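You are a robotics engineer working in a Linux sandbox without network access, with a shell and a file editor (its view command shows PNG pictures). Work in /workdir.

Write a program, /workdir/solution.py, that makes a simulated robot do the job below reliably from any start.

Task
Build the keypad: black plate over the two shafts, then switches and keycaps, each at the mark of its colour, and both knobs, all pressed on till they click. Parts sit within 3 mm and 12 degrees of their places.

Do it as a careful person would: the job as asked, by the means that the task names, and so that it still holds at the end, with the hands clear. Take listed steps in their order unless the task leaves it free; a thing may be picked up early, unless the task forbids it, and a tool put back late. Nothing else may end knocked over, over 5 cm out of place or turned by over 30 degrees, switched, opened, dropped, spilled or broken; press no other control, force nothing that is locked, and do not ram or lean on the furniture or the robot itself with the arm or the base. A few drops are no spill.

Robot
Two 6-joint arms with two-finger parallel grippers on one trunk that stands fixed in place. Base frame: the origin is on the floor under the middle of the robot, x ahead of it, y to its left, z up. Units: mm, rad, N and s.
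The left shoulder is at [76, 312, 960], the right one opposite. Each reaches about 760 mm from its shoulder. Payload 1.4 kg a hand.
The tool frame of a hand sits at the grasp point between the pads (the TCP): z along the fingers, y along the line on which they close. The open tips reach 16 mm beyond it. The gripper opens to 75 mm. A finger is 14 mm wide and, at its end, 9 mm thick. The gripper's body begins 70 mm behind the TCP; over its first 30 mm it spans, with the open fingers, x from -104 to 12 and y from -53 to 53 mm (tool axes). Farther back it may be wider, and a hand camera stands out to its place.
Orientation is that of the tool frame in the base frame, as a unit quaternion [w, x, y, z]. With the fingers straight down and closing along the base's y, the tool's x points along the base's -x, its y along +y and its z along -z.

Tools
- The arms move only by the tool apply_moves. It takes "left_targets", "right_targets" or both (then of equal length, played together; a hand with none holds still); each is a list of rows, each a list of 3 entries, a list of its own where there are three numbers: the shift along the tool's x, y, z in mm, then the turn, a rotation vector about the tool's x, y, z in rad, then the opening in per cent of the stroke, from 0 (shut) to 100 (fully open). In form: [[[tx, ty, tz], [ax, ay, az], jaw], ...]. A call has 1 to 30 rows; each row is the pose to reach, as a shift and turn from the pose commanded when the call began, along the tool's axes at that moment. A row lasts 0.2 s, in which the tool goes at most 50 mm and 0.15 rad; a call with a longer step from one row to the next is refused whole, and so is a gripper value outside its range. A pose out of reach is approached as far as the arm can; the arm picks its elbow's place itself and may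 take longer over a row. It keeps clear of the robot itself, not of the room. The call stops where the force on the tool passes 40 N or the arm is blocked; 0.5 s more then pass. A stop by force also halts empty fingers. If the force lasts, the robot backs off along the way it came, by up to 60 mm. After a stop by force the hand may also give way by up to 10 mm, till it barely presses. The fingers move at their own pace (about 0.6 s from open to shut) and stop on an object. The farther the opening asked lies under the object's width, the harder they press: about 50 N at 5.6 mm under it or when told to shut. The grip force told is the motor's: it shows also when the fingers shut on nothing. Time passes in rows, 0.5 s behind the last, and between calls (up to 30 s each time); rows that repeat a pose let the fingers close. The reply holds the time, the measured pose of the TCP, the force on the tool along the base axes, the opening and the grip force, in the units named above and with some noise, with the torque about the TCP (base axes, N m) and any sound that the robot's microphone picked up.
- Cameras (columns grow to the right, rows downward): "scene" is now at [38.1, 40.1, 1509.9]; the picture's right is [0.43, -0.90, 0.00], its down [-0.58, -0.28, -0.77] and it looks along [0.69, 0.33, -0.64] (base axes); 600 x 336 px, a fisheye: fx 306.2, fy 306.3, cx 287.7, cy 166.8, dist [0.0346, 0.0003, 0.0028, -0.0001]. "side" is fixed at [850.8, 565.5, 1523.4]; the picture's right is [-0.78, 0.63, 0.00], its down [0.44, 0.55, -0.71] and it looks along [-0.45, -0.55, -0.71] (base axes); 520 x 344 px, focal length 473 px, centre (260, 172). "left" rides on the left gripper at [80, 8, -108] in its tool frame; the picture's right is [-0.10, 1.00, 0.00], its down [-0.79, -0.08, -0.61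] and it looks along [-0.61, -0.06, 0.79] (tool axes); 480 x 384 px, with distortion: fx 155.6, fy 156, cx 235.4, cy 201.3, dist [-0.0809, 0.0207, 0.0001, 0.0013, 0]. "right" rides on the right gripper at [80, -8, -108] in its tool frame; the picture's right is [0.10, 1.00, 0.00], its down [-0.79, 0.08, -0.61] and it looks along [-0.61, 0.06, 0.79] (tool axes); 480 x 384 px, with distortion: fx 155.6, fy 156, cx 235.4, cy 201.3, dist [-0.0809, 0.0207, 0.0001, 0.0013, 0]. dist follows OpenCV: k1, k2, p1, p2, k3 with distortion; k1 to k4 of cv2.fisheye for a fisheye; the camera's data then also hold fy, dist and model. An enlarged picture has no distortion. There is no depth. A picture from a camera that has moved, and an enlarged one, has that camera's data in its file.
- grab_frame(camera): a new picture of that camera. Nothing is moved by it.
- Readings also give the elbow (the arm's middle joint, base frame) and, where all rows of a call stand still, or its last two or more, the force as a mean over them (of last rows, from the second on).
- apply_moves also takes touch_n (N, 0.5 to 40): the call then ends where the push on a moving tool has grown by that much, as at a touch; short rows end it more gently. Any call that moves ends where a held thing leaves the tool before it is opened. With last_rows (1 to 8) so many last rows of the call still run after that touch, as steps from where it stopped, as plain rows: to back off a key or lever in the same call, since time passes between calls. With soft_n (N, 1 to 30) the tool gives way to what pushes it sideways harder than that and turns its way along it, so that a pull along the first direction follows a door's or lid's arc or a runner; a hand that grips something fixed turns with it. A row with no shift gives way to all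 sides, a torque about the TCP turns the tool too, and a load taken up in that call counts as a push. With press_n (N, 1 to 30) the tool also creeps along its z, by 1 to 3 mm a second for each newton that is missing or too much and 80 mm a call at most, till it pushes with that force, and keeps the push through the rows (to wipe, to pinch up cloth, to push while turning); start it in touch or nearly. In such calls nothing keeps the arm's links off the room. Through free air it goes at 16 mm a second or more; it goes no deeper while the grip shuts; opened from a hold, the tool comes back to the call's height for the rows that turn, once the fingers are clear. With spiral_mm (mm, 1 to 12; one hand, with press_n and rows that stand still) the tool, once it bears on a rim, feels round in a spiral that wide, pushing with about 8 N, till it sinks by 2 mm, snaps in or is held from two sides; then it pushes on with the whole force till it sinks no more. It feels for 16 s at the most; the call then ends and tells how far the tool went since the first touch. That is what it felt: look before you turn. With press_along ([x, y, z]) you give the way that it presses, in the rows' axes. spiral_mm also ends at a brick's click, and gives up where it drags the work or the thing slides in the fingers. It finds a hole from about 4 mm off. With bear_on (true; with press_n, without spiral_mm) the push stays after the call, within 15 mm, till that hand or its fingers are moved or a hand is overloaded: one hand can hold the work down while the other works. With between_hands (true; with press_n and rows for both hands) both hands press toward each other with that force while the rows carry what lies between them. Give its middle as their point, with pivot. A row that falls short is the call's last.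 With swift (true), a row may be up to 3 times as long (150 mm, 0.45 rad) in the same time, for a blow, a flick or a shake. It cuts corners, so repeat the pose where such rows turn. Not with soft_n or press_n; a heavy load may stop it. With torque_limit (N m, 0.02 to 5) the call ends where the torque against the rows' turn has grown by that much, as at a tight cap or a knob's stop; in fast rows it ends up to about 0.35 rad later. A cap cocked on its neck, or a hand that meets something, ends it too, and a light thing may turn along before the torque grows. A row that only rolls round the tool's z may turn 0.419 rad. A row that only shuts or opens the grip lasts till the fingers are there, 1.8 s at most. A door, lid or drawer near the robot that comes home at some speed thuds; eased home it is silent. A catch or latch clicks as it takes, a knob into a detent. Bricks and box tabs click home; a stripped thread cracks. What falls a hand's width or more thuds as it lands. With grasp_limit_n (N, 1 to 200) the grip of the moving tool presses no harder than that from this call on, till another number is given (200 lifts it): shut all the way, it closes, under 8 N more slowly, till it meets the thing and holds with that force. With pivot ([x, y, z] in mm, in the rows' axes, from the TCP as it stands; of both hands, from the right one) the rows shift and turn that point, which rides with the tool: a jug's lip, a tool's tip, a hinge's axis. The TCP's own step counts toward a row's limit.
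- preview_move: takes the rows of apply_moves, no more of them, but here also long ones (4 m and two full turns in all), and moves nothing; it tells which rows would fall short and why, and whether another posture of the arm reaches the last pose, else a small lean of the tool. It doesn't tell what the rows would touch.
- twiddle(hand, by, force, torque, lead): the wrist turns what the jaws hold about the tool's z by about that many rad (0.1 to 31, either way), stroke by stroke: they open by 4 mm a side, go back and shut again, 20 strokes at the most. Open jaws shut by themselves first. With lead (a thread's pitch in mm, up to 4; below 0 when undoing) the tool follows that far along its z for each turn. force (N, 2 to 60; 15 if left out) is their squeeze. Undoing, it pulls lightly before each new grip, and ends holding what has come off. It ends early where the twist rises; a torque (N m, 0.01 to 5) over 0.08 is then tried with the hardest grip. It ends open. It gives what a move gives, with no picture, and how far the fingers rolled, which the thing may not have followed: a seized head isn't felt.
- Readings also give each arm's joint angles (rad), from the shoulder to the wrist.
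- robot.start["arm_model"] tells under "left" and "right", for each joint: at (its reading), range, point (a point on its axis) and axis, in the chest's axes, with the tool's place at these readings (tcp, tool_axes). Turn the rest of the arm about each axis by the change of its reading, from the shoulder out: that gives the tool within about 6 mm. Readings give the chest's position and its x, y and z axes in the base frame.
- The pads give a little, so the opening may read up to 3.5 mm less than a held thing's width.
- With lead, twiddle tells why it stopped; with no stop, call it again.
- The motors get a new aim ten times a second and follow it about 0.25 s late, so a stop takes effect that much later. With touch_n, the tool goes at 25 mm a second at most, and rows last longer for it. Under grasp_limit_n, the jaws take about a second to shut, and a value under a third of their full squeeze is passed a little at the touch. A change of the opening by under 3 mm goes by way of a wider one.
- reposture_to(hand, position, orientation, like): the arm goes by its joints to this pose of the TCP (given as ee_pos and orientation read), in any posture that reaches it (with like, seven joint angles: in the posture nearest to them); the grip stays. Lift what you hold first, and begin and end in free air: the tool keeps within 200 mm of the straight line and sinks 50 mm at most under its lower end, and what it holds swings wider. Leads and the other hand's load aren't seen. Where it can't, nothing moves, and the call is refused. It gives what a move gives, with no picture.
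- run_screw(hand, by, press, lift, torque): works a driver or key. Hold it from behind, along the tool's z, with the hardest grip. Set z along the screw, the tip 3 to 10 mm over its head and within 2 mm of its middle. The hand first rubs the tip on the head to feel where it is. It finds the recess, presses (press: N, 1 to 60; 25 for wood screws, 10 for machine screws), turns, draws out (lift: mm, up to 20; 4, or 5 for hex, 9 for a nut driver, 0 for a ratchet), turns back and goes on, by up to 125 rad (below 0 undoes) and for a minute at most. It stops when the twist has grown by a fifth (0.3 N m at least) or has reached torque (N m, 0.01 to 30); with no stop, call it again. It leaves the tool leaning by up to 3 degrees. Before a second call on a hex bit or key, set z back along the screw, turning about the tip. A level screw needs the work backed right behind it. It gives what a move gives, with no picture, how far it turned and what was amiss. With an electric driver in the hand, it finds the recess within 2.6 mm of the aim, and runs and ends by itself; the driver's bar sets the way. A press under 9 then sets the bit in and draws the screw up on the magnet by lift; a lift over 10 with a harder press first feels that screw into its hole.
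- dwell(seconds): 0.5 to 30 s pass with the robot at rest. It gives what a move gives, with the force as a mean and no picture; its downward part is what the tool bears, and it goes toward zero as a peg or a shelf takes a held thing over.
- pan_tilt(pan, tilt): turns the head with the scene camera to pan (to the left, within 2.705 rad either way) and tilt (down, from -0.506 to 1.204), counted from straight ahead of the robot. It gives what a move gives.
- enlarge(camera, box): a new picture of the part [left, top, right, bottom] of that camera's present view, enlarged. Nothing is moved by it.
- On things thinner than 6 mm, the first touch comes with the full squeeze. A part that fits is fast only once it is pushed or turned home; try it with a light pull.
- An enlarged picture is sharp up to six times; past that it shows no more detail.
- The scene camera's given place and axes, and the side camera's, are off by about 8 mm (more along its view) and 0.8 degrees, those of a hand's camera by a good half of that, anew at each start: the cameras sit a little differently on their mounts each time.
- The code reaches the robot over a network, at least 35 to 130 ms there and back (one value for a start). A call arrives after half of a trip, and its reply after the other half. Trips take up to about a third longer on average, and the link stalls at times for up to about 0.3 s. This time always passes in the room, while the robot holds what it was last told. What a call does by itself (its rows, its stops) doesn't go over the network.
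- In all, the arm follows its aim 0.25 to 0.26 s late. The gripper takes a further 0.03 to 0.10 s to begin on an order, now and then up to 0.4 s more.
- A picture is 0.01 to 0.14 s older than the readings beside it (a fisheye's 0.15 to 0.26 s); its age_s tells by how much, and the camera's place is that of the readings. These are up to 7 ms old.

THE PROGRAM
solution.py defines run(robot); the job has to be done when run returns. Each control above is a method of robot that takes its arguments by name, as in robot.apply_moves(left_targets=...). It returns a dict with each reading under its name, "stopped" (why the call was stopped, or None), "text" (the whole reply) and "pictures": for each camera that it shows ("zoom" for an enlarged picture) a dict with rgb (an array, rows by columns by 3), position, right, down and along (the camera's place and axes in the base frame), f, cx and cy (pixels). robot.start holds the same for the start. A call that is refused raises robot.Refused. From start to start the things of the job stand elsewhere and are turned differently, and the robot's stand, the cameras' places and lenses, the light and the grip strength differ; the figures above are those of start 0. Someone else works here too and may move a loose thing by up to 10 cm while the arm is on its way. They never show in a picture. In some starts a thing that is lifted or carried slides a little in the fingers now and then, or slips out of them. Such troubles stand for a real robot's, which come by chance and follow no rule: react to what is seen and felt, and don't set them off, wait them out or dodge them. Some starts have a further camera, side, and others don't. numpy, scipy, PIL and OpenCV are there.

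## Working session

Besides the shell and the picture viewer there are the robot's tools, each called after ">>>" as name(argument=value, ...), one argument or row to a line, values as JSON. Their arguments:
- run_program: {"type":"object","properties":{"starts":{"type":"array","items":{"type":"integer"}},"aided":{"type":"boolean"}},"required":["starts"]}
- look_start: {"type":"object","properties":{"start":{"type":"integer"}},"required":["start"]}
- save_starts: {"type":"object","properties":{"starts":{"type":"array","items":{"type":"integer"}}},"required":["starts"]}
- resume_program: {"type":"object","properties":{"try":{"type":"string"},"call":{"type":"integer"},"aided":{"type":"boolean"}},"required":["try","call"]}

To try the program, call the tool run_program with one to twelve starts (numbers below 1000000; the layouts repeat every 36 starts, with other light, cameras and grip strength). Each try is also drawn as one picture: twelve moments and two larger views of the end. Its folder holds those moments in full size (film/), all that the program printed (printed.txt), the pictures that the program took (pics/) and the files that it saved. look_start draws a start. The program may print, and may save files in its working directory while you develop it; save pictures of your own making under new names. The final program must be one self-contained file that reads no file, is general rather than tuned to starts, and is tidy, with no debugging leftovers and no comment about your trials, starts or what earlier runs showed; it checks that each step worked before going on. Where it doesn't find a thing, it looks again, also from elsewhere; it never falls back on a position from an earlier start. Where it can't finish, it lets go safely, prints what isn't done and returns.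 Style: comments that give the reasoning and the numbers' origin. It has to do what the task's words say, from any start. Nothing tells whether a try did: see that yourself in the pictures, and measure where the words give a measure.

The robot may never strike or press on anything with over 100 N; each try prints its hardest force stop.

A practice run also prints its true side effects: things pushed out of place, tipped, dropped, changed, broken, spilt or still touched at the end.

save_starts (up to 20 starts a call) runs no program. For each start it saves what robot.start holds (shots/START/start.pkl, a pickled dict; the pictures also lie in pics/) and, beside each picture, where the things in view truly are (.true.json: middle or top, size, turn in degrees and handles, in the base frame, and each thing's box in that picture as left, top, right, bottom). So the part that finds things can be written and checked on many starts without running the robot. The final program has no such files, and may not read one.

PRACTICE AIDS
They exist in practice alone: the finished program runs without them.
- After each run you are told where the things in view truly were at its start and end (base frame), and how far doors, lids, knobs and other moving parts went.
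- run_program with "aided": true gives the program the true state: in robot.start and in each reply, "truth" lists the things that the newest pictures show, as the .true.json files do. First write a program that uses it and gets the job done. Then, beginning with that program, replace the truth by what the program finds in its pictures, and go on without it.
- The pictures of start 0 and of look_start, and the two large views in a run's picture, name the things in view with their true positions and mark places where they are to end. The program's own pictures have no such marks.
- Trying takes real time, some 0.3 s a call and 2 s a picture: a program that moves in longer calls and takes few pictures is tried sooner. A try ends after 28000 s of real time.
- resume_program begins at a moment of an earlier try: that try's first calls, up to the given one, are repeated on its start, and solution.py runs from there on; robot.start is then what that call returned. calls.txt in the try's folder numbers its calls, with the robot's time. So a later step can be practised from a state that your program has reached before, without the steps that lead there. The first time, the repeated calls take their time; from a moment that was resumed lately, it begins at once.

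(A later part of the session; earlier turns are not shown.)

```bash
cd /workdir && cat src/c_vision.py src/d_arm.py
```

```text
# ------------------------------------------------------------------ pictures

def ramp(values, low, high):
    return np.clip((values - low) / (high - low), 0, 1)


def likeness(rgb, paint):
    """How much colours look like a paint; it falls by about 1 across that paint's edge."""
    rgb = np.asarray(rgb, np.float32)
    if paint == "any":
        return 2 * np.log(rgb.mean(-1).clip(0) + 15)
    if paint == "pale":
        # Wood and the four colours all lack one primary, white and steel do not.
        return 1.2 * np.log(rgb.min(-1).clip(0) + 15)
    if paint == "dark":
        # Low for black and for its grey sheen, high for wood even in shadow, and for white.
        return -1.5 * np.log((rgb[..., 0] - 0.6 * rgb[..., 2]).clip(0) + 12)
    hsv = cv2.cvtColor(rgb.reshape(-1, 1, 3).clip(0, 255) / 255, cv2.COLOR_RGB2HSV).reshape(rgb.shape)
    hue, saturation = (hsv[..., 0] + 60) % 360 - 60, hsv[..., 1]
    # Hue outlasts shade and glare. The wood's is 25 to 31 degrees and the warm-lit white's
    # saturation up to 0.32, which sets the bounds for red and yellow.
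    rise, fall, least = {"red": ((-30, -15), (19, 12), 0.35), "yellow": ((30, 38), (75, 62), 0.35),
                         "green": ((60, 85), (185, 165), 0.15), "blue": ((180, 200), (270, 250), 0.1)}[paint]
    return (ramp(hue, *rise) * ramp(hue, *fall) * ramp(saturation, least, least + 0.15)
            * ramp(hsv[..., 2], 0.04, 0.1))


class View:
    """An enlarged (so undistorted) picture and the pose of its camera."""

    def __init__(self, picture, pose):
        self.rgb = cv2.GaussianBlur(picture["rgb"].astype(np.float32), (0, 0), 0.6)
        self.focal = picture["f"]
        self.centre = np.array([picture["cx"], picture["cy"]]) - 0.5
        self.size = np.array(self.rgb.shape[1::-1])
        self.pose = pose
        self.mask = functools.cache(self.paint_mask)

    @property
    def eye(self):
        return self.pose[:3, 3]

    def pixels(self, points):
        local = carry(inverse(self.pose), points)
        return local[..., :2] / np.maximum(local[..., 2:], 1) * self.focal + self.centre

    def shows(self, points, border=0):
        pixels = self.pixels(points)
        return ((pixels >= border) & (pixels <= self.size - 1 - border)).all(-1)

    def on_level(self, pixels, z):
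        """Where the rays through these pixels meet the level plane at height z."""
        flat = (np.asarray(pixels, float) - self.centre) / self.focal
        rays = np.concatenate([flat, np.ones(flat.shape[:-1] + (1,))], -1) @ self.pose[:3, :3].T
        return self.eye + rays * (z - self.eye[2]) / np.minimum(rays[..., 2:], -1e-3)

    def at_height(self, points, z):
        """The points at height z that are seen in line with these."""
        return self.on_level(self.pixels(points), z)

    def colours(self, pixels):
        return np.stack([map_coordinates(self.rgb[..., k], [pixels[..., 1], pixels[..., 0]],
                                         order=1, mode="nearest") for k in range(3)], -1)

    def paint_mask(self, paint):
        if paint in COLOURS:
            return likeness(self.rgb, paint) > 0.6
        # White, steel and black are greys, with a saturation under 0.48; wood's is over 0.55.
        brightest = self.rgb.max(-1)
        grey = (self.rgb.min(-1) > 0.52 * brightest) & ~self.mask("blue") & ~self.mask("green")
        if paint == "pale":
            return grey & (brightest > 0.55 * np.percentile(brightest[::4, ::4], 75))
        return grey & (brightest < 125)

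    def blobs(self, paint, z, least, most):
        """The patches of a paint that span least to most mm2 at height z: their middles,
        with x along their length."""
        mask = cv2.morphologyEx(self.mask(paint).astype(np.uint8), cv2.MORPH_OPEN, np.ones((3, 3)))
        found = []
        for contour in cv2.findContours(mask, cv2.RETR_LIST, cv2.CHAIN_APPROX_SIMPLE)[0]:
            hull = cv2.convexHull(contour)
            moments = cv2.moments(hull)
            if moments["m00"] < 12 or cv2.contourArea(contour, oriented=True) > 0:
                continue
            point = self.on_level(np.array([moments["m10"], moments["m01"]]) / moments["m00"], z)
            sight = point - self.eye
            depth = sight @ self.pose[:3, 2]
            pixel_area = (depth / self.focal) ** 2 * depth / np.linalg.norm(sight)
            if least < (moments["m00"] + cv2.arcLength(hull, True) / 2) * pixel_area < most:
                centre, sides, angle = cv2.minAreaRect(self.on_level(hull, z)[:, 0, :2].astype(np.float32))
                if max(sides) > 100:
                    # Perspective draws a long patch's centroid toward the camera.
                    point[:2] = centre
                found.append(upright(point, (angle + 90 * (sides[1] > sides[0])) * DEG))
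        return found


def crossings(planes, starts, ways):
    """The stretch (first, last) of each line start + t * way that lies in a convex block."""
    heights = starts @ planes[:, :3].T + planes[:, 3]
    slopes = ways @ planes[:, :3].T
    times = -heights / np.where(abs(slopes) < 1e-9, 1e-9, slopes)
    entering = slopes < -1e-9
    return np.where(entering, times, -np.inf).max(1), np.where(entering, np.inf, times).min(1)


def outline(shape, pose, view, others):
    """The shape's edge points that the view should show, and the outward direction at each."""
    points, tangents, first, second, paints, owners = shape.edges
    eye = carry(inverse(pose), view.eye)
    sights = unit(eye - points)
    chosen = np.flatnonzero((((sights * first).sum(1) > 0) != ((sights * second).sum(1) > 0))
                            & view.shows(carry(pose, points), 4))
    outward = unit(np.cross(tangents[chosen], sights[chosen]))
    outward *= np.sign((outward * (first + second)[chosen]).sum(1))[:, None]
    clear = np.ones(len(chosen), bool)
    for other, other_pose in [(shape, pose), *others]:
        relative = inverse(other_pose) @ pose
        for side in (-0.7, 0.7):
            starts = carry(relative, points[chosen] + side * outward)
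            ways = unit(carry(relative, eye) - starts)
            for k, (planes, paint) in enumerate(zip(other.blocks, other.paints)):
                enter, leave = crossings(planes, starts, ways)
                hit = (enter < leave) & ~((other_pose is pose) & (owners[chosen] == k))
                # Hidden behind that block, or lost against it for having the same paint.
                clear &= ~(hit & ((leave > 1.0) | ((side > 0) & (paints[chosen] == paint))))
    return chosen[clear], outward[clear]


def find_edges(shape, pose, view, others, reach):
    """Seeks each outline point's edge within reach (mm) across it.

    Gives the points (shape's frame), the normals of the planes through the camera and the
    edges found (base frame), each point's mm per pixel, and how distinct its edge is."""
    chosen, outward = outline(shape, pose, view, others)
    points, tangents, paints = shape.edges[0][chosen], shape.edges[1][chosen], shape.edges[4][chosen]
    if not len(chosen):
        return points, points, np.zeros(0), np.zeros(0)
    pixels = view.pixels(carry(pose, points))
    along = unit(view.pixels(carry(pose, points + 0.1 * tangents)) - pixels)
    across = along[:, ::-1] * (1, -1)
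    across *= np.sign((across * (view.pixels(carry(pose, points + 0.1 * outward)) - pixels)).sum(1))[:, None]
    scales = (carry(pose, points) - view.eye) @ view.pose[:3, 2] / view.focal
    limits = np.maximum(reach / scales, 2.0)
    steps = np.arange(-np.ceil(limits.max()) - 4, np.ceil(limits.max()) + 4.1, 0.5)
    lines = pixels[:, None] + across[:, None] * steps[:, None]
    profiles = np.mean([view.colours(lines + k * along[:, None]) for k in (-1.5, 0, 1.5)], 0)
    likes = np.zeros(profiles.shape[:2])
    for paint in set(paints):
        likes[paints == paint] = likeness(profiles[paints == paint], paint)
    falls, middles = likes[:, 4:-12] - likes[:, 12:-4], steps[8:-8]
    falls[paints == "any"] = abs(falls[paints == "any"])
    nearness = 1 - 0.4 * (middles / limits[:, None]) ** 2
    best = np.where(nearness >= 0.6, np.tanh(1.3 * falls) * nearness, -9).argmax(1)
    rows = np.arange(len(best))[:, None]
    # The edge lies where the colour changes fastest; that is free of the paints' thresholds.
    window = best[:, None] + 8 + np.arange(-4, 5)
    contrast = unit(profiles[rows, window[:, :1] - 1] - profiles[rows, window[:, -1:] + 1])
    slopes = ((profiles[rows, window - 1] - profiles[rows, window + 1]) * contrast).sum(-1)
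    weights = (slopes - 0.5 * slopes.max(1, keepdims=True)).clip(1e-6)
    found = pixels + across * ((steps[window] * weights).sum(1) / weights.sum(1))[:, None]
    rays = np.c_[(found - view.centre) / view.focal, np.ones(len(found))]
    normals = unit(np.cross(rays, np.c_[along, np.zeros(len(found))])) @ view.pose[:3, :3].T
    return points, normals, scales, ramp(falls[rows[:, 0], best], 0.12, 0.45)


def track(shape, guess, views, others, spread, reaches):
    """Fits a shape's pose to the views' edges, searching ever more narrowly.

    spread is how far the guess may be off (three turns, three shifts, in the shape's frame).
    Gives the pose and the share of the outline that then lies on edges."""
    pose, share = guess, 0.0
    stiffness = 1 / np.asarray(spread, float) ** 2
    for reach in reaches:
        found = [find_edges(shape, pose, view, others, reach) for view in views]
        points, normals, scales, distinct = (np.concatenate(column) for column in zip(*found))
        if len(points) < 8:
            return pose, 0.0
        eyes = np.concatenate([np.tile(view.eye, (len(edges[0]), 1)) for view, edges in zip(views, found)])
        # Neighbouring points err alike, so each is trusted to 0.25 mm or a pixel only.
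        noise = np.hypot(0.25, scales)
        for _ in range(5):
            misses = ((carry(pose, points) - eyes) * normals).sum(1)
            local = normals @ pose[:3, :3]
            slopes = np.c_[np.cross(points, local), local]
            weights = distinct / noise ** 2 / (1 + (misses / np.maximum(reach / 3, 0.7 * scales)) ** 2)
            step = np.linalg.solve(slopes.T * weights @ slopes + np.diag(stiffness),
                                   -slopes.T @ (weights * misses) - stiffness * to_vector(inverse(guess) @ pose))
            pose = pose @ from_vector(step)
        share = np.mean(distinct * (abs(misses) < np.maximum(0.35, scales)))
    return pose, share



# ------------------------------------------------------------------ the arms

def camera_pose(picture):
    pose = shift(*picture["position"])
    axes = np.array([picture["right"], picture["down"], picture["along"]]).T
    pose[:3, :3] = Rotation.from_matrix(axes).as_matrix()
    return pose


def enlarge_on(robot, camera, lens, local):
    """An enlarged picture that holds these points (camera's frame), up to the sharp six times."""
    local = np.array(local, float)
    local[:, 2] = np.maximum(local[:, 2], 0.4 * np.hypot(local[:, 0], local[:, 1]))
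    matrix = np.array([[lens["f"], 0, lens["cx"]], [0, lens["fy"], lens["cy"]], [0, 0, 1]])
    project = cv2.fisheye.projectPoints if len(lens["dist"]) == 4 else cv2.projectPoints
    pixels = project(local[None], np.zeros(3), np.zeros(3), matrix, np.array(lens["dist"], float))[0]
    size = np.array(lens["rgb"].shape[1::-1], float)
    pixels = pixels.reshape(-1, 2).clip(0, size)
    half = size / 2 * np.clip((np.ptp(pixels, axis=0) / size).max(), 1 / 6, 1)
    middle = np.clip((pixels.min(0) + pixels.max(0)) / 2, half, size - half)
    box = [int(round(value)) for value in (*(middle - half), *(middle + half))]
    return robot.enlarge(camera=camera, box=box)["pictures"]["zoom"]


def hand_pose(position, heading, tilt):
    """Fingers down but leaning by tilt toward heading, closing level; the camera trails."""
    return upright(position, heading) @ turn("y", np.pi - tilt)


class Arm:
    """One arm. Its poses are true ones: the read pose, put right by the joints' offsets."""

    # Lengths and ranges from robot.start["arm_model"]: azimuth, shoulder, elbow (0 is
    # straight), pitch, yaw, roll. The azimuth is kept to the front and the arm's own side.
    UPPER, FORE, WRIST, BEND = 264.0, 252.3, 73.6, 0.2402
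    LOW = np.array([-1.9, -1.536, 0.0, -1.536, -1.536, -2.059])
    HIGH = np.array([1.9, 2.059, 2.814, 1.536, 1.536, 2.059])
    TO_TCP = shift(44, 0, 166.6)
    STROKE = 75.0

    def __init__(self, robot, hand):
        self.robot, self.hand = robot, hand
        self.side = 1 if hand == "left" else -1
        self.root = np.array(robot.start["chest position"]) + (60, 300 * self.side, 0)
        self.offsets = np.zeros(6)
        self.jaw = self.STROKE
        self.calibrated = False
        self.clicks = 0
        self.aim = None
        self.note(robot.start)
        self.lens = robot.start["pictures"][hand]
        # The camera's place and axes on the gripper, as the robot's data give them.
        right, along = np.array([(-0.0975 * self.side, 0.9952, 0), (-0.6092, -0.0597 * self.side, 0.7908)])
        self.given_mount = camera_pose({"position": (80, 8 * self.side, -108), "right": right,
                                        "down": np.cross(along, right), "along": along})
        self.mount = self.given_mount

    def note(self, reply):
        w, x, y, z = reply[f"{self.hand}_orientation"]
        self.read = shift(*reply[f"{self.hand}_ee_pos"])
        self.read[:3, :3] = Rotation.from_quat([x, y, z, w]).as_matrix()
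        self.opening = reply[f"{self.hand}_grip_width"]
        self.force = np.r_[reply[f"{self.hand}_wrist_force"], reply[f"{self.hand}_wrist_torque"]]  # DBG
        self.clicks += bool(re.search("snap|click", str(reply.get("heard"))))
        return reply

    def forward(self, joints):
        azimuth, shoulder, elbow, pitch, yaw, roll = joints
        return (upright(self.root, azimuth) @ shift(20) @ turn("y", shoulder) @ shift(z=self.UPPER)
                @ turn("y", elbow) @ shift(z=self.FORE) @ turn("y", pitch + self.BEND)
                @ shift(z=self.WRIST) @ turn("x", -yaw) @ turn("z", roll) @ self.TO_TCP)

    def solve(self, pose):
        """The joint angles for a pose, and how many mm the arm is short of full stretch."""
        wrist = pose[:3, 3] - pose[:3, :3] @ self.TO_TCP[:3, 3] - self.root
        azimuth = np.arctan2(wrist[1], wrist[0])
        axes = turn("z", -azimuth)[:3, :3] @ pose[:3, :3]
        slope = np.arctan2(axes[0, 2], axes[2, 2]) % (2 * np.pi)
        out = np.hypot(wrist[0], wrist[1]) - 20 - self.WRIST * np.sin(slope)
        high = wrist[2] - self.WRIST * np.cos(slope)
        span = np.hypot(out, high)
        elbow = np.arccos(np.clip((span ** 2 - self.UPPER ** 2 - self.FORE ** 2)
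                                  / (2 * self.UPPER * self.FORE), -1, 1))
        shoulder = np.arctan2(out, high) - np.arctan2(self.FORE * np.sin(elbow),
                                                      self.UPPER + self.FORE * np.cos(elbow))
        joints = [azimuth, shoulder, elbow, slope - shoulder - elbow - self.BEND,
                  np.arcsin(np.clip(axes[1, 2], -1, 1)), np.arctan2(axes[1, 0], axes[1, 1])]
        return np.array(joints), self.UPPER + self.FORE - span

    def strain(self, pose):
        """A cost for a pose near the arm's limits; infinite beyond them. The command has to lie
        up to 10 mm and 3 degrees past the pose, to make up for sag and friction."""
        joints, slack = self.solve(pose)
        joints -= self.offsets
        room = np.delete(np.minimum(joints - self.LOW, self.HIGH - joints), 2).min()
        room = min(room, self.HIGH[2] - joints[2])
        if slack < 4 or room < 0.05:
            return np.inf
        return 2 * ramp(slack, 25, 4) ** 2 + ramp(room, 0.2, 0.05) ** 2

    def within_reach(self, pose, margin=14):
        """The pose, drawn in toward the shoulder if the arm would be within margin mm of straight."""
        for _ in range(3):
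            lacking = max(0, margin - self.solve(pose)[1])
            pose = shift(*lacking * unit((self.root - pose[:3, 3]) * (1, 1, 0))) @ pose
        return pose

    def offset(self, pose, offsets):
        joints = self.solve(pose)[0]
        return self.forward(joints + offsets) @ inverse(self.forward(joints)) @ pose

    @property
    def pose(self):
        return self.offset(self.read, self.offsets)

    def as_read(self, pose):
        """What the motors will read at a true pose; the second pass takes out the first's error."""
        read = self.offset(pose, -self.offsets)
        return read @ inverse(self.offset(read, self.offsets)) @ pose

    def send(self, steps):
        rows = [[step[3:].tolist(), step[:3].tolist(), 100 * self.jaw / self.STROKE] for step in steps]
        reply = self.note(self.robot.apply_moves(**{f"{self.hand}_targets": rows}))
        log("  call", self.hand, len(rows), "at", self.pose[:3, 3], "F", np.array(reply[f"{self.hand}_wrist_force"]), self.opening, remarks(reply), end="")  # DBG
        return reply

    def follow(self, poses, jaw=None, pressing=False):
        """Runs through the poses, a row each. The rows count from the commanded pose, but are
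        reckoned from the read one: so every call also makes up for the sag that has built up.
        After pressing they are reckoned from the aim, which the tool was kept from reaching."""
        self.jaw = self.jaw if jaw is None else float(np.clip(jaw, 0, self.STROKE))
        origin, reads = self.read if self.aim is None else self.aim, [self.as_read(pose) for pose in poses]
        self.aim = None
        for first in range(0, len(reads), 30):
            rows = reads[first:first + 30]
            stopped = self.send([to_vector(inverse(origin) @ read) for read in rows])["stopped"]
            origin = rows[-1]
            log("     miss", pv(shift(*(self.read[:3, 3] - origin[:3, 3])) @ from_vector(np.r_[to_vector(inverse(origin) @ self.read)[:3], 0, 0, 0])))  # DBG
            if pressing: keep("press", (self.hand, origin, self.read, self.force))  # DBG
            if stopped:
                raise Setback(f"the {self.hand} arm stopped: {stopped}")
        self.aim = origin if pressing else None

    def line(self, goal, pace=30.0, jaw=None):
        """A straight move at pace mm a row, and one more row to settle."""
        start = self.pose if self.aim is None else self.offset(self.aim, self.offsets)
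        way = to_vector(inverse(start) @ goal)
        count = int(np.ceil(max(np.linalg.norm(way[3:]) / pace, np.linalg.norm(way[:3]) / 0.1, 1e-3)))
        self.follow([start @ from_vector(way * part) for part in [*np.linspace(0, 1, count + 1)[1:], 1]], jaw)

    def press(self, goal, start, end):
        """Aims from start down to end mm under goal, 3 mm a row. The joints are a spring of
        about 0.35 N/mm, so the depth of the aim sets the force and bounds it."""
        depths = [*np.arange(start, end, 3.0), end, end]
        self.follow([shift(z=-depth) @ goal for depth in depths], pressing=True)

    def swing(self, start, goal):
        """Poses from start to goal by even turns of the joints, which stay in range that way.
        Where that would dip under the straight line, they are raised to it."""
        first, last = self.solve(self.as_read(start))[0], self.solve(self.as_read(goal))[0]
        for count in itertools.count(2):
            poses = []
            for part in np.linspace(0, 1, count + 1):
                eased = part - 0.5 * np.sin(2 * np.pi * part) / (2 * np.pi)
                pose = self.forward(first + eased * (last - first) + self.offsets)
                pose[2, 3] = max(pose[2, 3], start[2, 3] + eased * (goal[2, 3] - start[2, 3]))
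                poses.append(pose)
            poses[0], poses[-1] = start, goal
            steps = np.array([to_vector(inverse(a) @ b) for a, b in zip(poses, poses[1:])])
            # A row may go 50 mm and 0.15 rad.
            if np.linalg.norm(steps[:, 3:], axis=1).max() < 44 and np.linalg.norm(steps[:, :3], axis=1).max() < 0.135:
                return poses[1:]

    def grip(self, jaw):
        """Moves the fingers alone. The least shift in the rows would jolt the joints."""
        self.jaw = float(np.clip(jaw, 0, self.STROKE))
        self.send([np.zeros(6)] * 4)

    def look(self, points):
        """A view from the hand's camera that holds these points."""
        local = carry(inverse(self.pose @ self.mount), points)
        picture = enlarge_on(self.robot, self.hand, self.lens, local)
        self.read = camera_pose(picture) @ inverse(self.given_mount)
        return View(picture, self.pose @ self.mount)

    def fingers(self):
        return finger_shape(self.opening), self.pose

    def see_fingertips(self):
        """The camera's place on the gripper as the open fingertips show it: (share, mount)."""
        view = self.look(carry(self.pose, box_corners((2, -55, -19), (8, 55, 18))))
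        tips, share = track(finger_shape(self.STROKE), self.pose, [view], [],
                            (0.002, 0.002, 0.008, 6, 6, 6), (9, 5, 2, 1, 0.6))
        log("tips", pv(inverse(self.pose) @ tips), share, sketch(view, finger_shape(75), tips, sc=1))  # DBG
        return share, inverse(tips) @ view.pose

    def fit_offsets(self, sights, known, doubt):
        """Fits the joints' offsets to sights of the case: (read pose, case in the camera's frame).
        Gives the case's pose, a small turn for the camera's mount, and the worst miss in mm."""
        def misses(x):
            case, tweak = upright(x[6:9], x[9]), from_vector(np.r_[x[10:], 0, 0, 0])
            return np.array([to_vector(inverse(case) @ self.offset(read, x[:6]) @ tweak @ self.mount @ seen)
                             for read, seen in sights])

        # A sight is good to 0.3 degrees and, as the arm bends, to 1.5 mm. The shoulder and elbow
        # read within a degree, the wrist within three, and the mount is turned by half a degree.
        expected = np.r_[np.zeros(6), known[:3, 3], yaw_of(known), 0, 0, 0]
        spread = np.r_[0.01, 0.015, 0.015, 0.05, 0.05, 0.05, doubt, doubt, doubt, doubt / 500, 0.008, 0.008, 0.008]
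        x = least_squares(lambda x: np.r_[(misses(x) / np.repeat((0.005, 1.5), 3)).ravel(), (x - expected) / spread],
                          expected, x_scale=spread).x
        self.offsets = x[:6]
        log("cal", x[:6] / DEG, x[6:9], x[9] / DEG, x[10:] / DEG, abs(misses(x)[:, 3:]).max(), abs(misses(x)[:, :3]).max() / DEG)  # DBG
        return upright(x[6:9], x[9]), from_vector(np.r_[x[10:], 0, 0, 0]), abs(misses(x)[:, 3:]).max()
```

```bash
cd /workdir && cat src/e_survey.py src/f_bench.py src/g_plan.py
```

```text
# ------------------------------------------------------------------ finding the things

def join(pictures):
    """One view straight down from the head, out of its enlarged pictures (1.3 px a mm)."""
    pose = shift(*pictures[0]["position"]) @ turn("z", -np.pi / 2) @ turn("x", np.pi)
    size, whole = (2000, 1060), {"f": 950.0, "cx": 1000.0, "cy": 1120.0}
    total, weight = 0.0, 1e-6

    def matrix(lens):
        return np.array([[lens["f"], 0, lens["cx"] - 0.5], [0, lens["f"], lens["cy"] - 0.5], [0, 0, 1]])

    for picture in pictures:
        warp = matrix(picture) @ camera_pose(picture)[:3, :3].T @ pose[:3, :3] @ np.linalg.inv(matrix(whole))
        rows, columns = (np.minimum(np.arange(n), np.arange(n)[::-1]) for n in picture["rgb"].shape[:2])
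        layers = np.dstack([picture["rgb"], np.minimum.outer(rows, columns)]).astype(np.float32)
        layers = cv2.warpPerspective(layers, warp, size, flags=cv2.INTER_CUBIC | cv2.WARP_INVERSE_MAP)
        inside = layers[..., 3:].clip(0)
        total, weight = total + layers[..., :3] * inside, weight + inside
    return View({**whole, "rgb": (total / weight).clip(0, 255)}, pose)


def fit_case(view, order, guess, others, lean=0.02):
    """The marks first, since no other edge can be taken for theirs; then the whole outline."""
    spread = (lean, lean, 0.05, 8, 8, 8)
    pose, _ = track(case_shape(order, True), guess, [view], others, spread, (9, 5, 2.5))
    return track(case_shape(order), pose, [view], others, spread, (2.5, 1.2, 0.6))


def find_case(view, z, orders, others=(), lean=0.02):
    """The case's pose and the order of its marks, or None. Any two patches may be marks; their
    spacing gives the distance, so z need only be near. Rows of four and three are tried first."""
    patches = {colour: [blob[:3, 3] for blob in view.blobs(colour, z, 40, 520)] for colour in COLOURS}
    guesses = []
    for order, (i, j) in itertools.product(orders, itertools.combinations(range(4), 2)):
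        for first, second in itertools.product(patches[order[i]], patches[order[j]]):
            way = (second - first) / (SOCKET_X[j] - SOCKET_X[i])
            scale = np.linalg.norm(way)
            if 0.7 < scale < 1.4:
                count = sum(any(np.linalg.norm(first + way * (x - SOCKET_X[i]) - patch) < 5
                                for patch in patches[colour]) for x, colour in zip(SOCKET_X, order))
                pose = upright(view.eye + (first - view.eye) / scale, np.arctan2(way[1], way[0]))
                guesses.append((count + (j - i) / 4, order, pose @ shift(-SOCKET_X[i], -MARK_Y)))
    fits = [(*fit_case(view, order, pose, others, lean), order)
            for _, order, pose in sorted(guesses, key=lambda guess: -guess[0])[:4]]
    pose, share, order = max(fits, key=lambda fit: fit[1], default=(None, 0, None))
    return (pose, order) if share > 0.75 else None


def recognise(view, part, blob, level, others, play=3.0):
    """Fits a part that stands upright, about level high, to a patch of its paint.
    Gives the best pose and the share of the outline that bears it out."""
    point = view.at_height(blob[:3, 3], level + part.middle) - part.middle * UP
    spread = (0.01, 0.01, 0.3, 6, 6, play)
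    yaws = yaw_of(blob) + np.array([0, 30, 60] if part.turns == 4 else [0]) * DEG
    reaches = (8, 5, 3) if part.kind == "plate" else (3, 2)
    fits = [track(part.shape, upright(point, yaw), [view], others, spread, reaches) for yaw in yaws]
    pose, _ = max(fits, key=lambda fit: fit[1])
    pose, share = track(part.shape, pose, [view], others, spread, (1.5, 1, 0.6))
    if part.kind == "knob":
        # A ring has the same rim, but not the same middle.
        pixels = view.pixels(carry(pose, circle(2, part.middle, 8))).round().astype(int).clip(0, view.size - 1)
        share *= 0.4 + 0.6 * view.mask("pale")[pixels[:, 1], pixels[:, 0]].mean()
    return pose, share


def patches_of(view, part, level):
    least, most = (3000, 9000) if part.kind == "plate" else (90, 750)
    return view.blobs(part.paint, level + part.middle, least, most)


# ------------------------------------------------------------------ what is known of the table

# The beam that carries the arms. A hand comes from above, so it counts down to the floor.
BEAM = np.eye(4), (-200, -436, 0), (163, 436, 863)
# Unknown things near the work, such as folded glasses, are taken to be this high.
CLUTTER_HEIGHT = 42.0
REST_HEIGHT = 12.0


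def box_distance(points, pose, low, high):
    local = carry(inverse(pose), points)
    beyond = np.maximum(low - local, local - high)
    return np.linalg.norm(beyond.clip(0), axis=-1) + beyond.max(-1).clip(None, 0)


class Bench:
    """The case, the parts, and whatever else the hands must keep clear of."""

    def __init__(self, case, order):
        self.case, self.order = level_off(case), order
        self.level = case[2, 3] - CASE_HEIGHT
        self.parts = keypad_parts(order)
        self.plate = self.parts[0]
        self.rest = None
        self.ground = np.zeros((0, 2), np.float32)
        self.mistakes = []
        self.clutter = None

    def fitted(self):
        return [(part.shape, self.case @ part.seat) for part in self.parts if part.home]

    def scenery(self, without=None):
        """The shapes that may hide something, with their poses."""
        loose = [(part.shape, part.pose) for part in self.parts
                 if not part.home and part.pose is not None and part is not without]
        return [(case_shape(self.order), self.case), *self.fitted(), *loose]

    def boxes(self, without=None):
        boxes = [BEAM, (self.case, CASE_LOW, CASE_HIGH)]
        boxes += [(self.case, (x - 4, -4, 0), (x + 4, 4, 16)) for x in SHAFT_X]
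        boxes += [(pose, shape.corners.min(0), shape.corners.max(0)) for shape, pose in self.scenery(without)[1:]]
        if self.rest is not None:
            boxes += [(self.rest, (x - 5, -24, -REST_HEIGHT), (x + 5, 24, 0)) for x in (-60, 60)]
        return boxes

    def room(self, points, boxes):
        """How far each point is from the nearest thing."""
        gaps = np.min([box_distance(points, *box) for box in boxes], axis=0)
        if self.clutter is None:
            return gaps
        view, spaces = self.clutter
        feet = np.c_[points[:, :2], np.full(len(points), self.level)]
        columns, rows = view.pixels(feet).astype(int).clip(0, view.size - 1).T
        return np.minimum(gaps, np.maximum(spaces[rows, columns], points[:, 2] - self.level - CLUTTER_HEIGHT))

    def map_clutter(self, view):
        """Whatever is neither wood nor a known thing. Glare pales the wood and shade darkens it,
        but only other things are both paler and darker."""
        hue, saturation, value = cv2.cvtColor(view.rgb / 255, cv2.COLOR_RGB2HSV).transpose(2, 0, 1)
        mask = ((saturation < 0.45) | (abs(hue - 26) > 16)
                | (saturation < 0.72) & (value < 0.6 * np.median(value))).astype(np.uint8)
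        for pose, low, high in self.boxes():
            corners = carry(pose, box_corners(np.subtract(low, 7), np.add(high, 7)))
            cv2.fillConvexPoly(mask, cv2.convexHull(view.pixels(corners).astype(np.int32)), 0)
        mask = cv2.morphologyEx(mask, cv2.MORPH_OPEN, np.ones((3, 3)))
        millimetres = (view.eye[2] - self.level) / view.focal
        self.clutter = view, cv2.distanceTransform(1 - mask, cv2.DIST_L2, 3) * millimetres - 2

    def sightings(self, view, part, others):
        """Where in the view the part may be: (score, pose)."""
        # The marks and the parts already fitted have the same paints.
        taken = [carry(self.case, (x, MARK_Y, 0)) for x in SOCKET_X]
        taken += [carry(self.case @ other.seat, (0, 0, other.middle)) for other in self.parts if other.home]
        taken += [carry(self.case, (x, 0, 0)) for x in SOCKET_X]
        found = []
        for blob in patches_of(view, part, self.level):
            if distance(blob, self.case) > 550 or any(
                    np.linalg.norm(view.at_height(blob[:3, 3], point[2]) - point) < 7 for point in taken):
                continue
            local = carry(inverse(self.case), view.at_height(blob[:3, 3], self.case[2, 3] + part.middle))
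            if (local[:2] > CASE_LOW[:2]).all() and (local[:2] < CASE_HIGH[:2]).all():
                level, play = self.case[2, 3] + 2, 5
            elif part.kind == "plate":
                level, play = self.level + REST_HEIGHT / 2, 8
            else:
                level, play = self.level, 3
            pose, share = recognise(view, part, blob, level, others, play)
            if all(name != part.name or distance(pose, place) > 20 for name, place in self.mistakes):
                # The parts are laid out round the case; a look-alike far off is less likely one.
                found.append((share - 0.5 * ramp(distance(pose, self.case), 350, 550), pose))
        return found

    def identify(self, view, parts, others, least):
        """Gives each of these parts the best place that no other part has."""
        seen = {part.name: self.sightings(view, part, others) for part in parts}
        claims = [(score, part, pose) for part in parts for score, pose in seen[part.name]]
        for score, part, pose in sorted(claims, key=lambda claim: -claim[0]):
            if score > least and part.pose is None and all(
                    other.home or other.pose is None or distance(other.pose, pose) > 13 for other in self.parts):
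                part.pose = pose
                log("found", part.name, pv(pose), score)  # DBG
        if self.rest is None and self.plate.pose is not None and not self.plate.home:
            self.rest = level_off(self.plate.pose)
        # The table is convex, so it is known to reach as far as any of the things has stood.
        places = [self.case, *(part.pose for part in parts if part.pose is not None
                               and distance(part.pose, self.case) < 400)]
        self.ground = np.vstack([self.ground, [pose[:2, 3] for pose in places]]).astype(np.float32)

    def free_spots(self, part, rank):
        """Places on the table with room for the part and the fingers, the lowest in rank first."""
        hull = cv2.convexHull(self.ground)
        low, high = self.ground.min(0), self.ground.max(0)
        grid = [(x, y, self.level) for x in np.arange(low[0], high[0], 10) for y in np.arange(low[1], high[1], 10)
                if cv2.pointPolygonTest(hull, (float(x), float(y)), True) > -10]
        grid = np.array(grid).reshape(-1, 3)
        room = self.room(grid + 5 * UP, self.boxes(part))
        spots = []
        for index in np.argsort([rank(point) + 6 * max(0, 50 - gap) for point, gap in zip(grid, room)]):
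            if room[index] > 28 and all(np.linalg.norm(grid[index] - spot) > 45 for spot in spots):
                spots.append(grid[index])
        return spots


# ------------------------------------------------------------------ choosing arm and grip

# The fingers lean forward to reach far. Beyond 54 degrees the camera would meet the table,
# and at -30 the gripper's body comes as near to it.
TILTS = np.array([-30, -20, -10, 0, 8, 15, 22, 28, 33, 38, 42, 46, 49, 52, 54]) * DEG
# The fingers open this much wider than a part to take it, and to let it go in its seat.
TAKE_GAP, LEAVE_GAP = 9.0, 4.0
# The cost of putting a part down and taking it again, against 1 for a lean of 38 degrees.
RELAY = 2.5
# Friction holds a part in pads that are this far from square to it.
LEAN, SKEW = 10 * DEG, 20 * DEG


@functools.cache
def hand_points(opening):
    """Points over the fingers, the gripper's body and the camera, in the tool frame."""
    sections = ((PAD_END, -7, 9), (8, -7, 9), (0, -14, 9), (-15, -26, 9), (-32, -47, 14), (-49, -68, 21))
    fingers = [(x, side * (opening / 2 + out), z) for z, back, thick in sections
               for x in np.linspace(back, PAD_HALF, 3) for out in (0, thick) for side in (-1, 1)]
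    body = itertools.product(np.linspace(-104, 12, 5), np.linspace(-53, 53, 5), (-70, -100))
    return np.array([*fingers, *body, *box_corners((69, -19, -119), (91, 19, -97))])


def tilt_of(hand):
    return np.arctan2(-hand[2, 0], -hand[2, 2])


def grip_pose(part, tilt):
    """The hand in the frame of a standing part, heading along its x. The pads' lowest corner lies
    behind the part's axis by so much that the patch which they cover is centred on it."""
    hand = hand_pose((0, 0, 0), 0, tilt)
    side = PAD_HALF if tilt >= 0 else -PAD_HALF
    corner = np.array([-side * ramp(abs(tilt), 45 * DEG, 0), 0, part.low])
    return shift(*corner - carry(hand, (side, 0, PAD_END))) @ hand


class Planner:
    """Weighs the ways to get one part to its seat."""

    def __init__(self, bench, arms, part, failures):
        self.bench, self.arms, self.part, self.failures = bench, arms, part, failures
        self.boxes = bench.boxes(part)
        self.best_seat = functools.cache(self.seat_for)

    def cost(self, arm, hand, opening, boxes, load=np.zeros((0, 3))):
        cost = max(arm.strain(hand), arm.strain(shift(z=15) @ hand))
        if cost == np.inf:
            return cost
        room = self.bench.room(np.vstack([carry(hand, hand_points(opening)), load]), boxes).min()
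        # The camera has to see the part too.
        sight = carry(hand, np.linspace((0, 0, 10), arm.mount[:3, 3], 12)[2:])
        hidden = ramp(self.bench.room(sight, boxes).min(), 3, -5)
        tried = sum(other is arm and distance(hand, pose) < 25 and np.trace(inverse(pose) @ hand) > 3.9
                    for other, pose in self.failures)
        return (cost + ((tilt_of(hand) - 12 * DEG) / (26 * DEG)) ** 2 + 2 * hidden + 1.5 * tried
                + ramp(room, 6, 1) + 2 * max(0, 1 - room))

    def seat_for(self, arm, tilt):
        """The cheapest pose for the part at its seat, with the hand at this tilt: (cost, seat)."""
        part, case = self.part, self.bench.case
        # Here the fingertips are meant to come close to the case and the plate.
        boxes = [box for box in self.boxes if box[2][0] < 80 or box is BEAM]
        boxes.append((case, CASE_LOW, np.subtract(CASE_HIGH, (0, 0, 8))))
        # The flatter the hand, the flatter the camera's view of the case.
        flat = 4 * ramp(tilt, 35 * DEG, 50 * DEG)
        seats = [(0, seat) for seat in part.turned(part.seat)]
        if part.kind == "plate":
            # Its holes are 4 mm wider than the shafts, so it also goes on with one edge raised.
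            seats += [(1.5, seat @ shift(z=5) @ turn("x", side * LEAN)) for _, seat in seats for side in (-1, 1)]
        grip = grip_pose(part, tilt)
        return min(((extra + flat + self.cost(arm, case @ seat @ grip, part.width + LEAVE_GAP, boxes), seat)
                    for extra, seat in seats), key=lambda option: option[0])

    def grasps(self, pose, skew=0.0, lean=0.0):
        """(cost, arm, tilt, hand) for the ways to take the part from this pose. With skew or lean
        the pads are not square to its sides; leaning, they go lower, so that both bear."""
        part = self.part
        askew = shift(z=-part.width / 2 * abs(np.sin(lean))) @ turn("z", skew) @ turn("x", lean)
        opening = part.width * (np.cos(skew) + abs(np.sin(skew))) + TAKE_GAP
        for tilt, turned in itertools.product(TILTS, part.turned(pose)):
            hand = turned @ askew @ grip_pose(part, tilt)
            for arm in self.arms:
                cost = self.cost(arm, hand, opening, self.boxes) + 1.5 * (skew != 0) + 1.5 * (lean != 0)
                if cost < np.inf:
                    yield cost, arm, tilt, hand

    def direct(self, grasps):
        return min(((cost + self.best_seat(arm, tilt)[0], arm, tilt, hand) for cost, arm, tilt, hand in grasps),
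                   key=lambda option: option[0], default=(np.inf, None, None, None))

    def lay_down(self, arm, held):
        """The best pose in which to put the held part on the table: (cost, hand)."""
        part = self.part
        fitter = min(self.arms, key=lambda other: min(self.best_seat(other, tilt)[0] for tilt in TILTS))
        # Both hands work best some 350 mm from their shoulders.
        spots = self.bench.free_spots(part, lambda spot: max(abs(np.hypot(*(spot - other.root)[:2]) - 350)
                                                             for other in (arm, fitter)))
        best = (np.inf, None)
        for spot in spots[:6]:
            ahead = np.arctan2(*(spot - arm.root)[1::-1])
            poses = [upright(spot, ahead + turned * DEG) for turned in range(-180, 180, 15)]
            costs = [self.cost(arm, pose @ inverse(held), part.width + TAKE_GAP, self.boxes,
                               carry(pose, part.shape.edges[0][::4])) for pose in poses]
            for index in np.argsort(costs)[:1 if part.kind == "knob" else 4]:
                if costs[index] + 0.5 < best[0]:
                    cost = costs[index] + self.direct(self.grasps(poses[index]))[0]
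                    best = min(best, (cost, poses[index] @ inverse(held)), key=lambda option: option[0])
        return best

    def plan(self):
        """The arm, its pose on the part, and the seat; or no seat, where the part is to be
        put down elsewhere first."""
        part = self.part
        grasps = list(self.grasps(part.pose))
        if part.kind == "plate":
            grasps += [grasp for side in (-1, 1) for grasp in self.grasps(part.pose, lean=side * LEAN)]
        cost, arm, tilt, hand = self.direct(grasps)
        if cost > RELAY:
            if part.turns == 4:
                grasps += [grasp for side in (-1, 1) for grasp in self.grasps(part.pose, skew=side * SKEW)]
            if not grasps:
                raise Setback(f"the {part.name} is out of reach")
            first, helper, _, grasp = min(grasps, key=lambda option: option[0])
            if cost > first + RELAY:
                onward = self.lay_down(helper, inverse(grasp) @ part.pose)[0]
                if cost > first + RELAY + onward:
                    log("plan relay", part.name, helper.hand, tilt_of(grasp) / DEG, first, onward, "direct", cost)  # DBG
                    return helper, grasp, None
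        if cost == np.inf:
            raise Setback(f"no hand can bring the {part.name} to its seat")
        log("plan", part.name, arm.hand, tilt / DEG, cost, "seat", self.best_seat(arm, tilt)[0], pv(self.best_seat(arm, tilt)[1]))  # DBG
        return arm, hand, self.best_seat(arm, tilt)[1]
```

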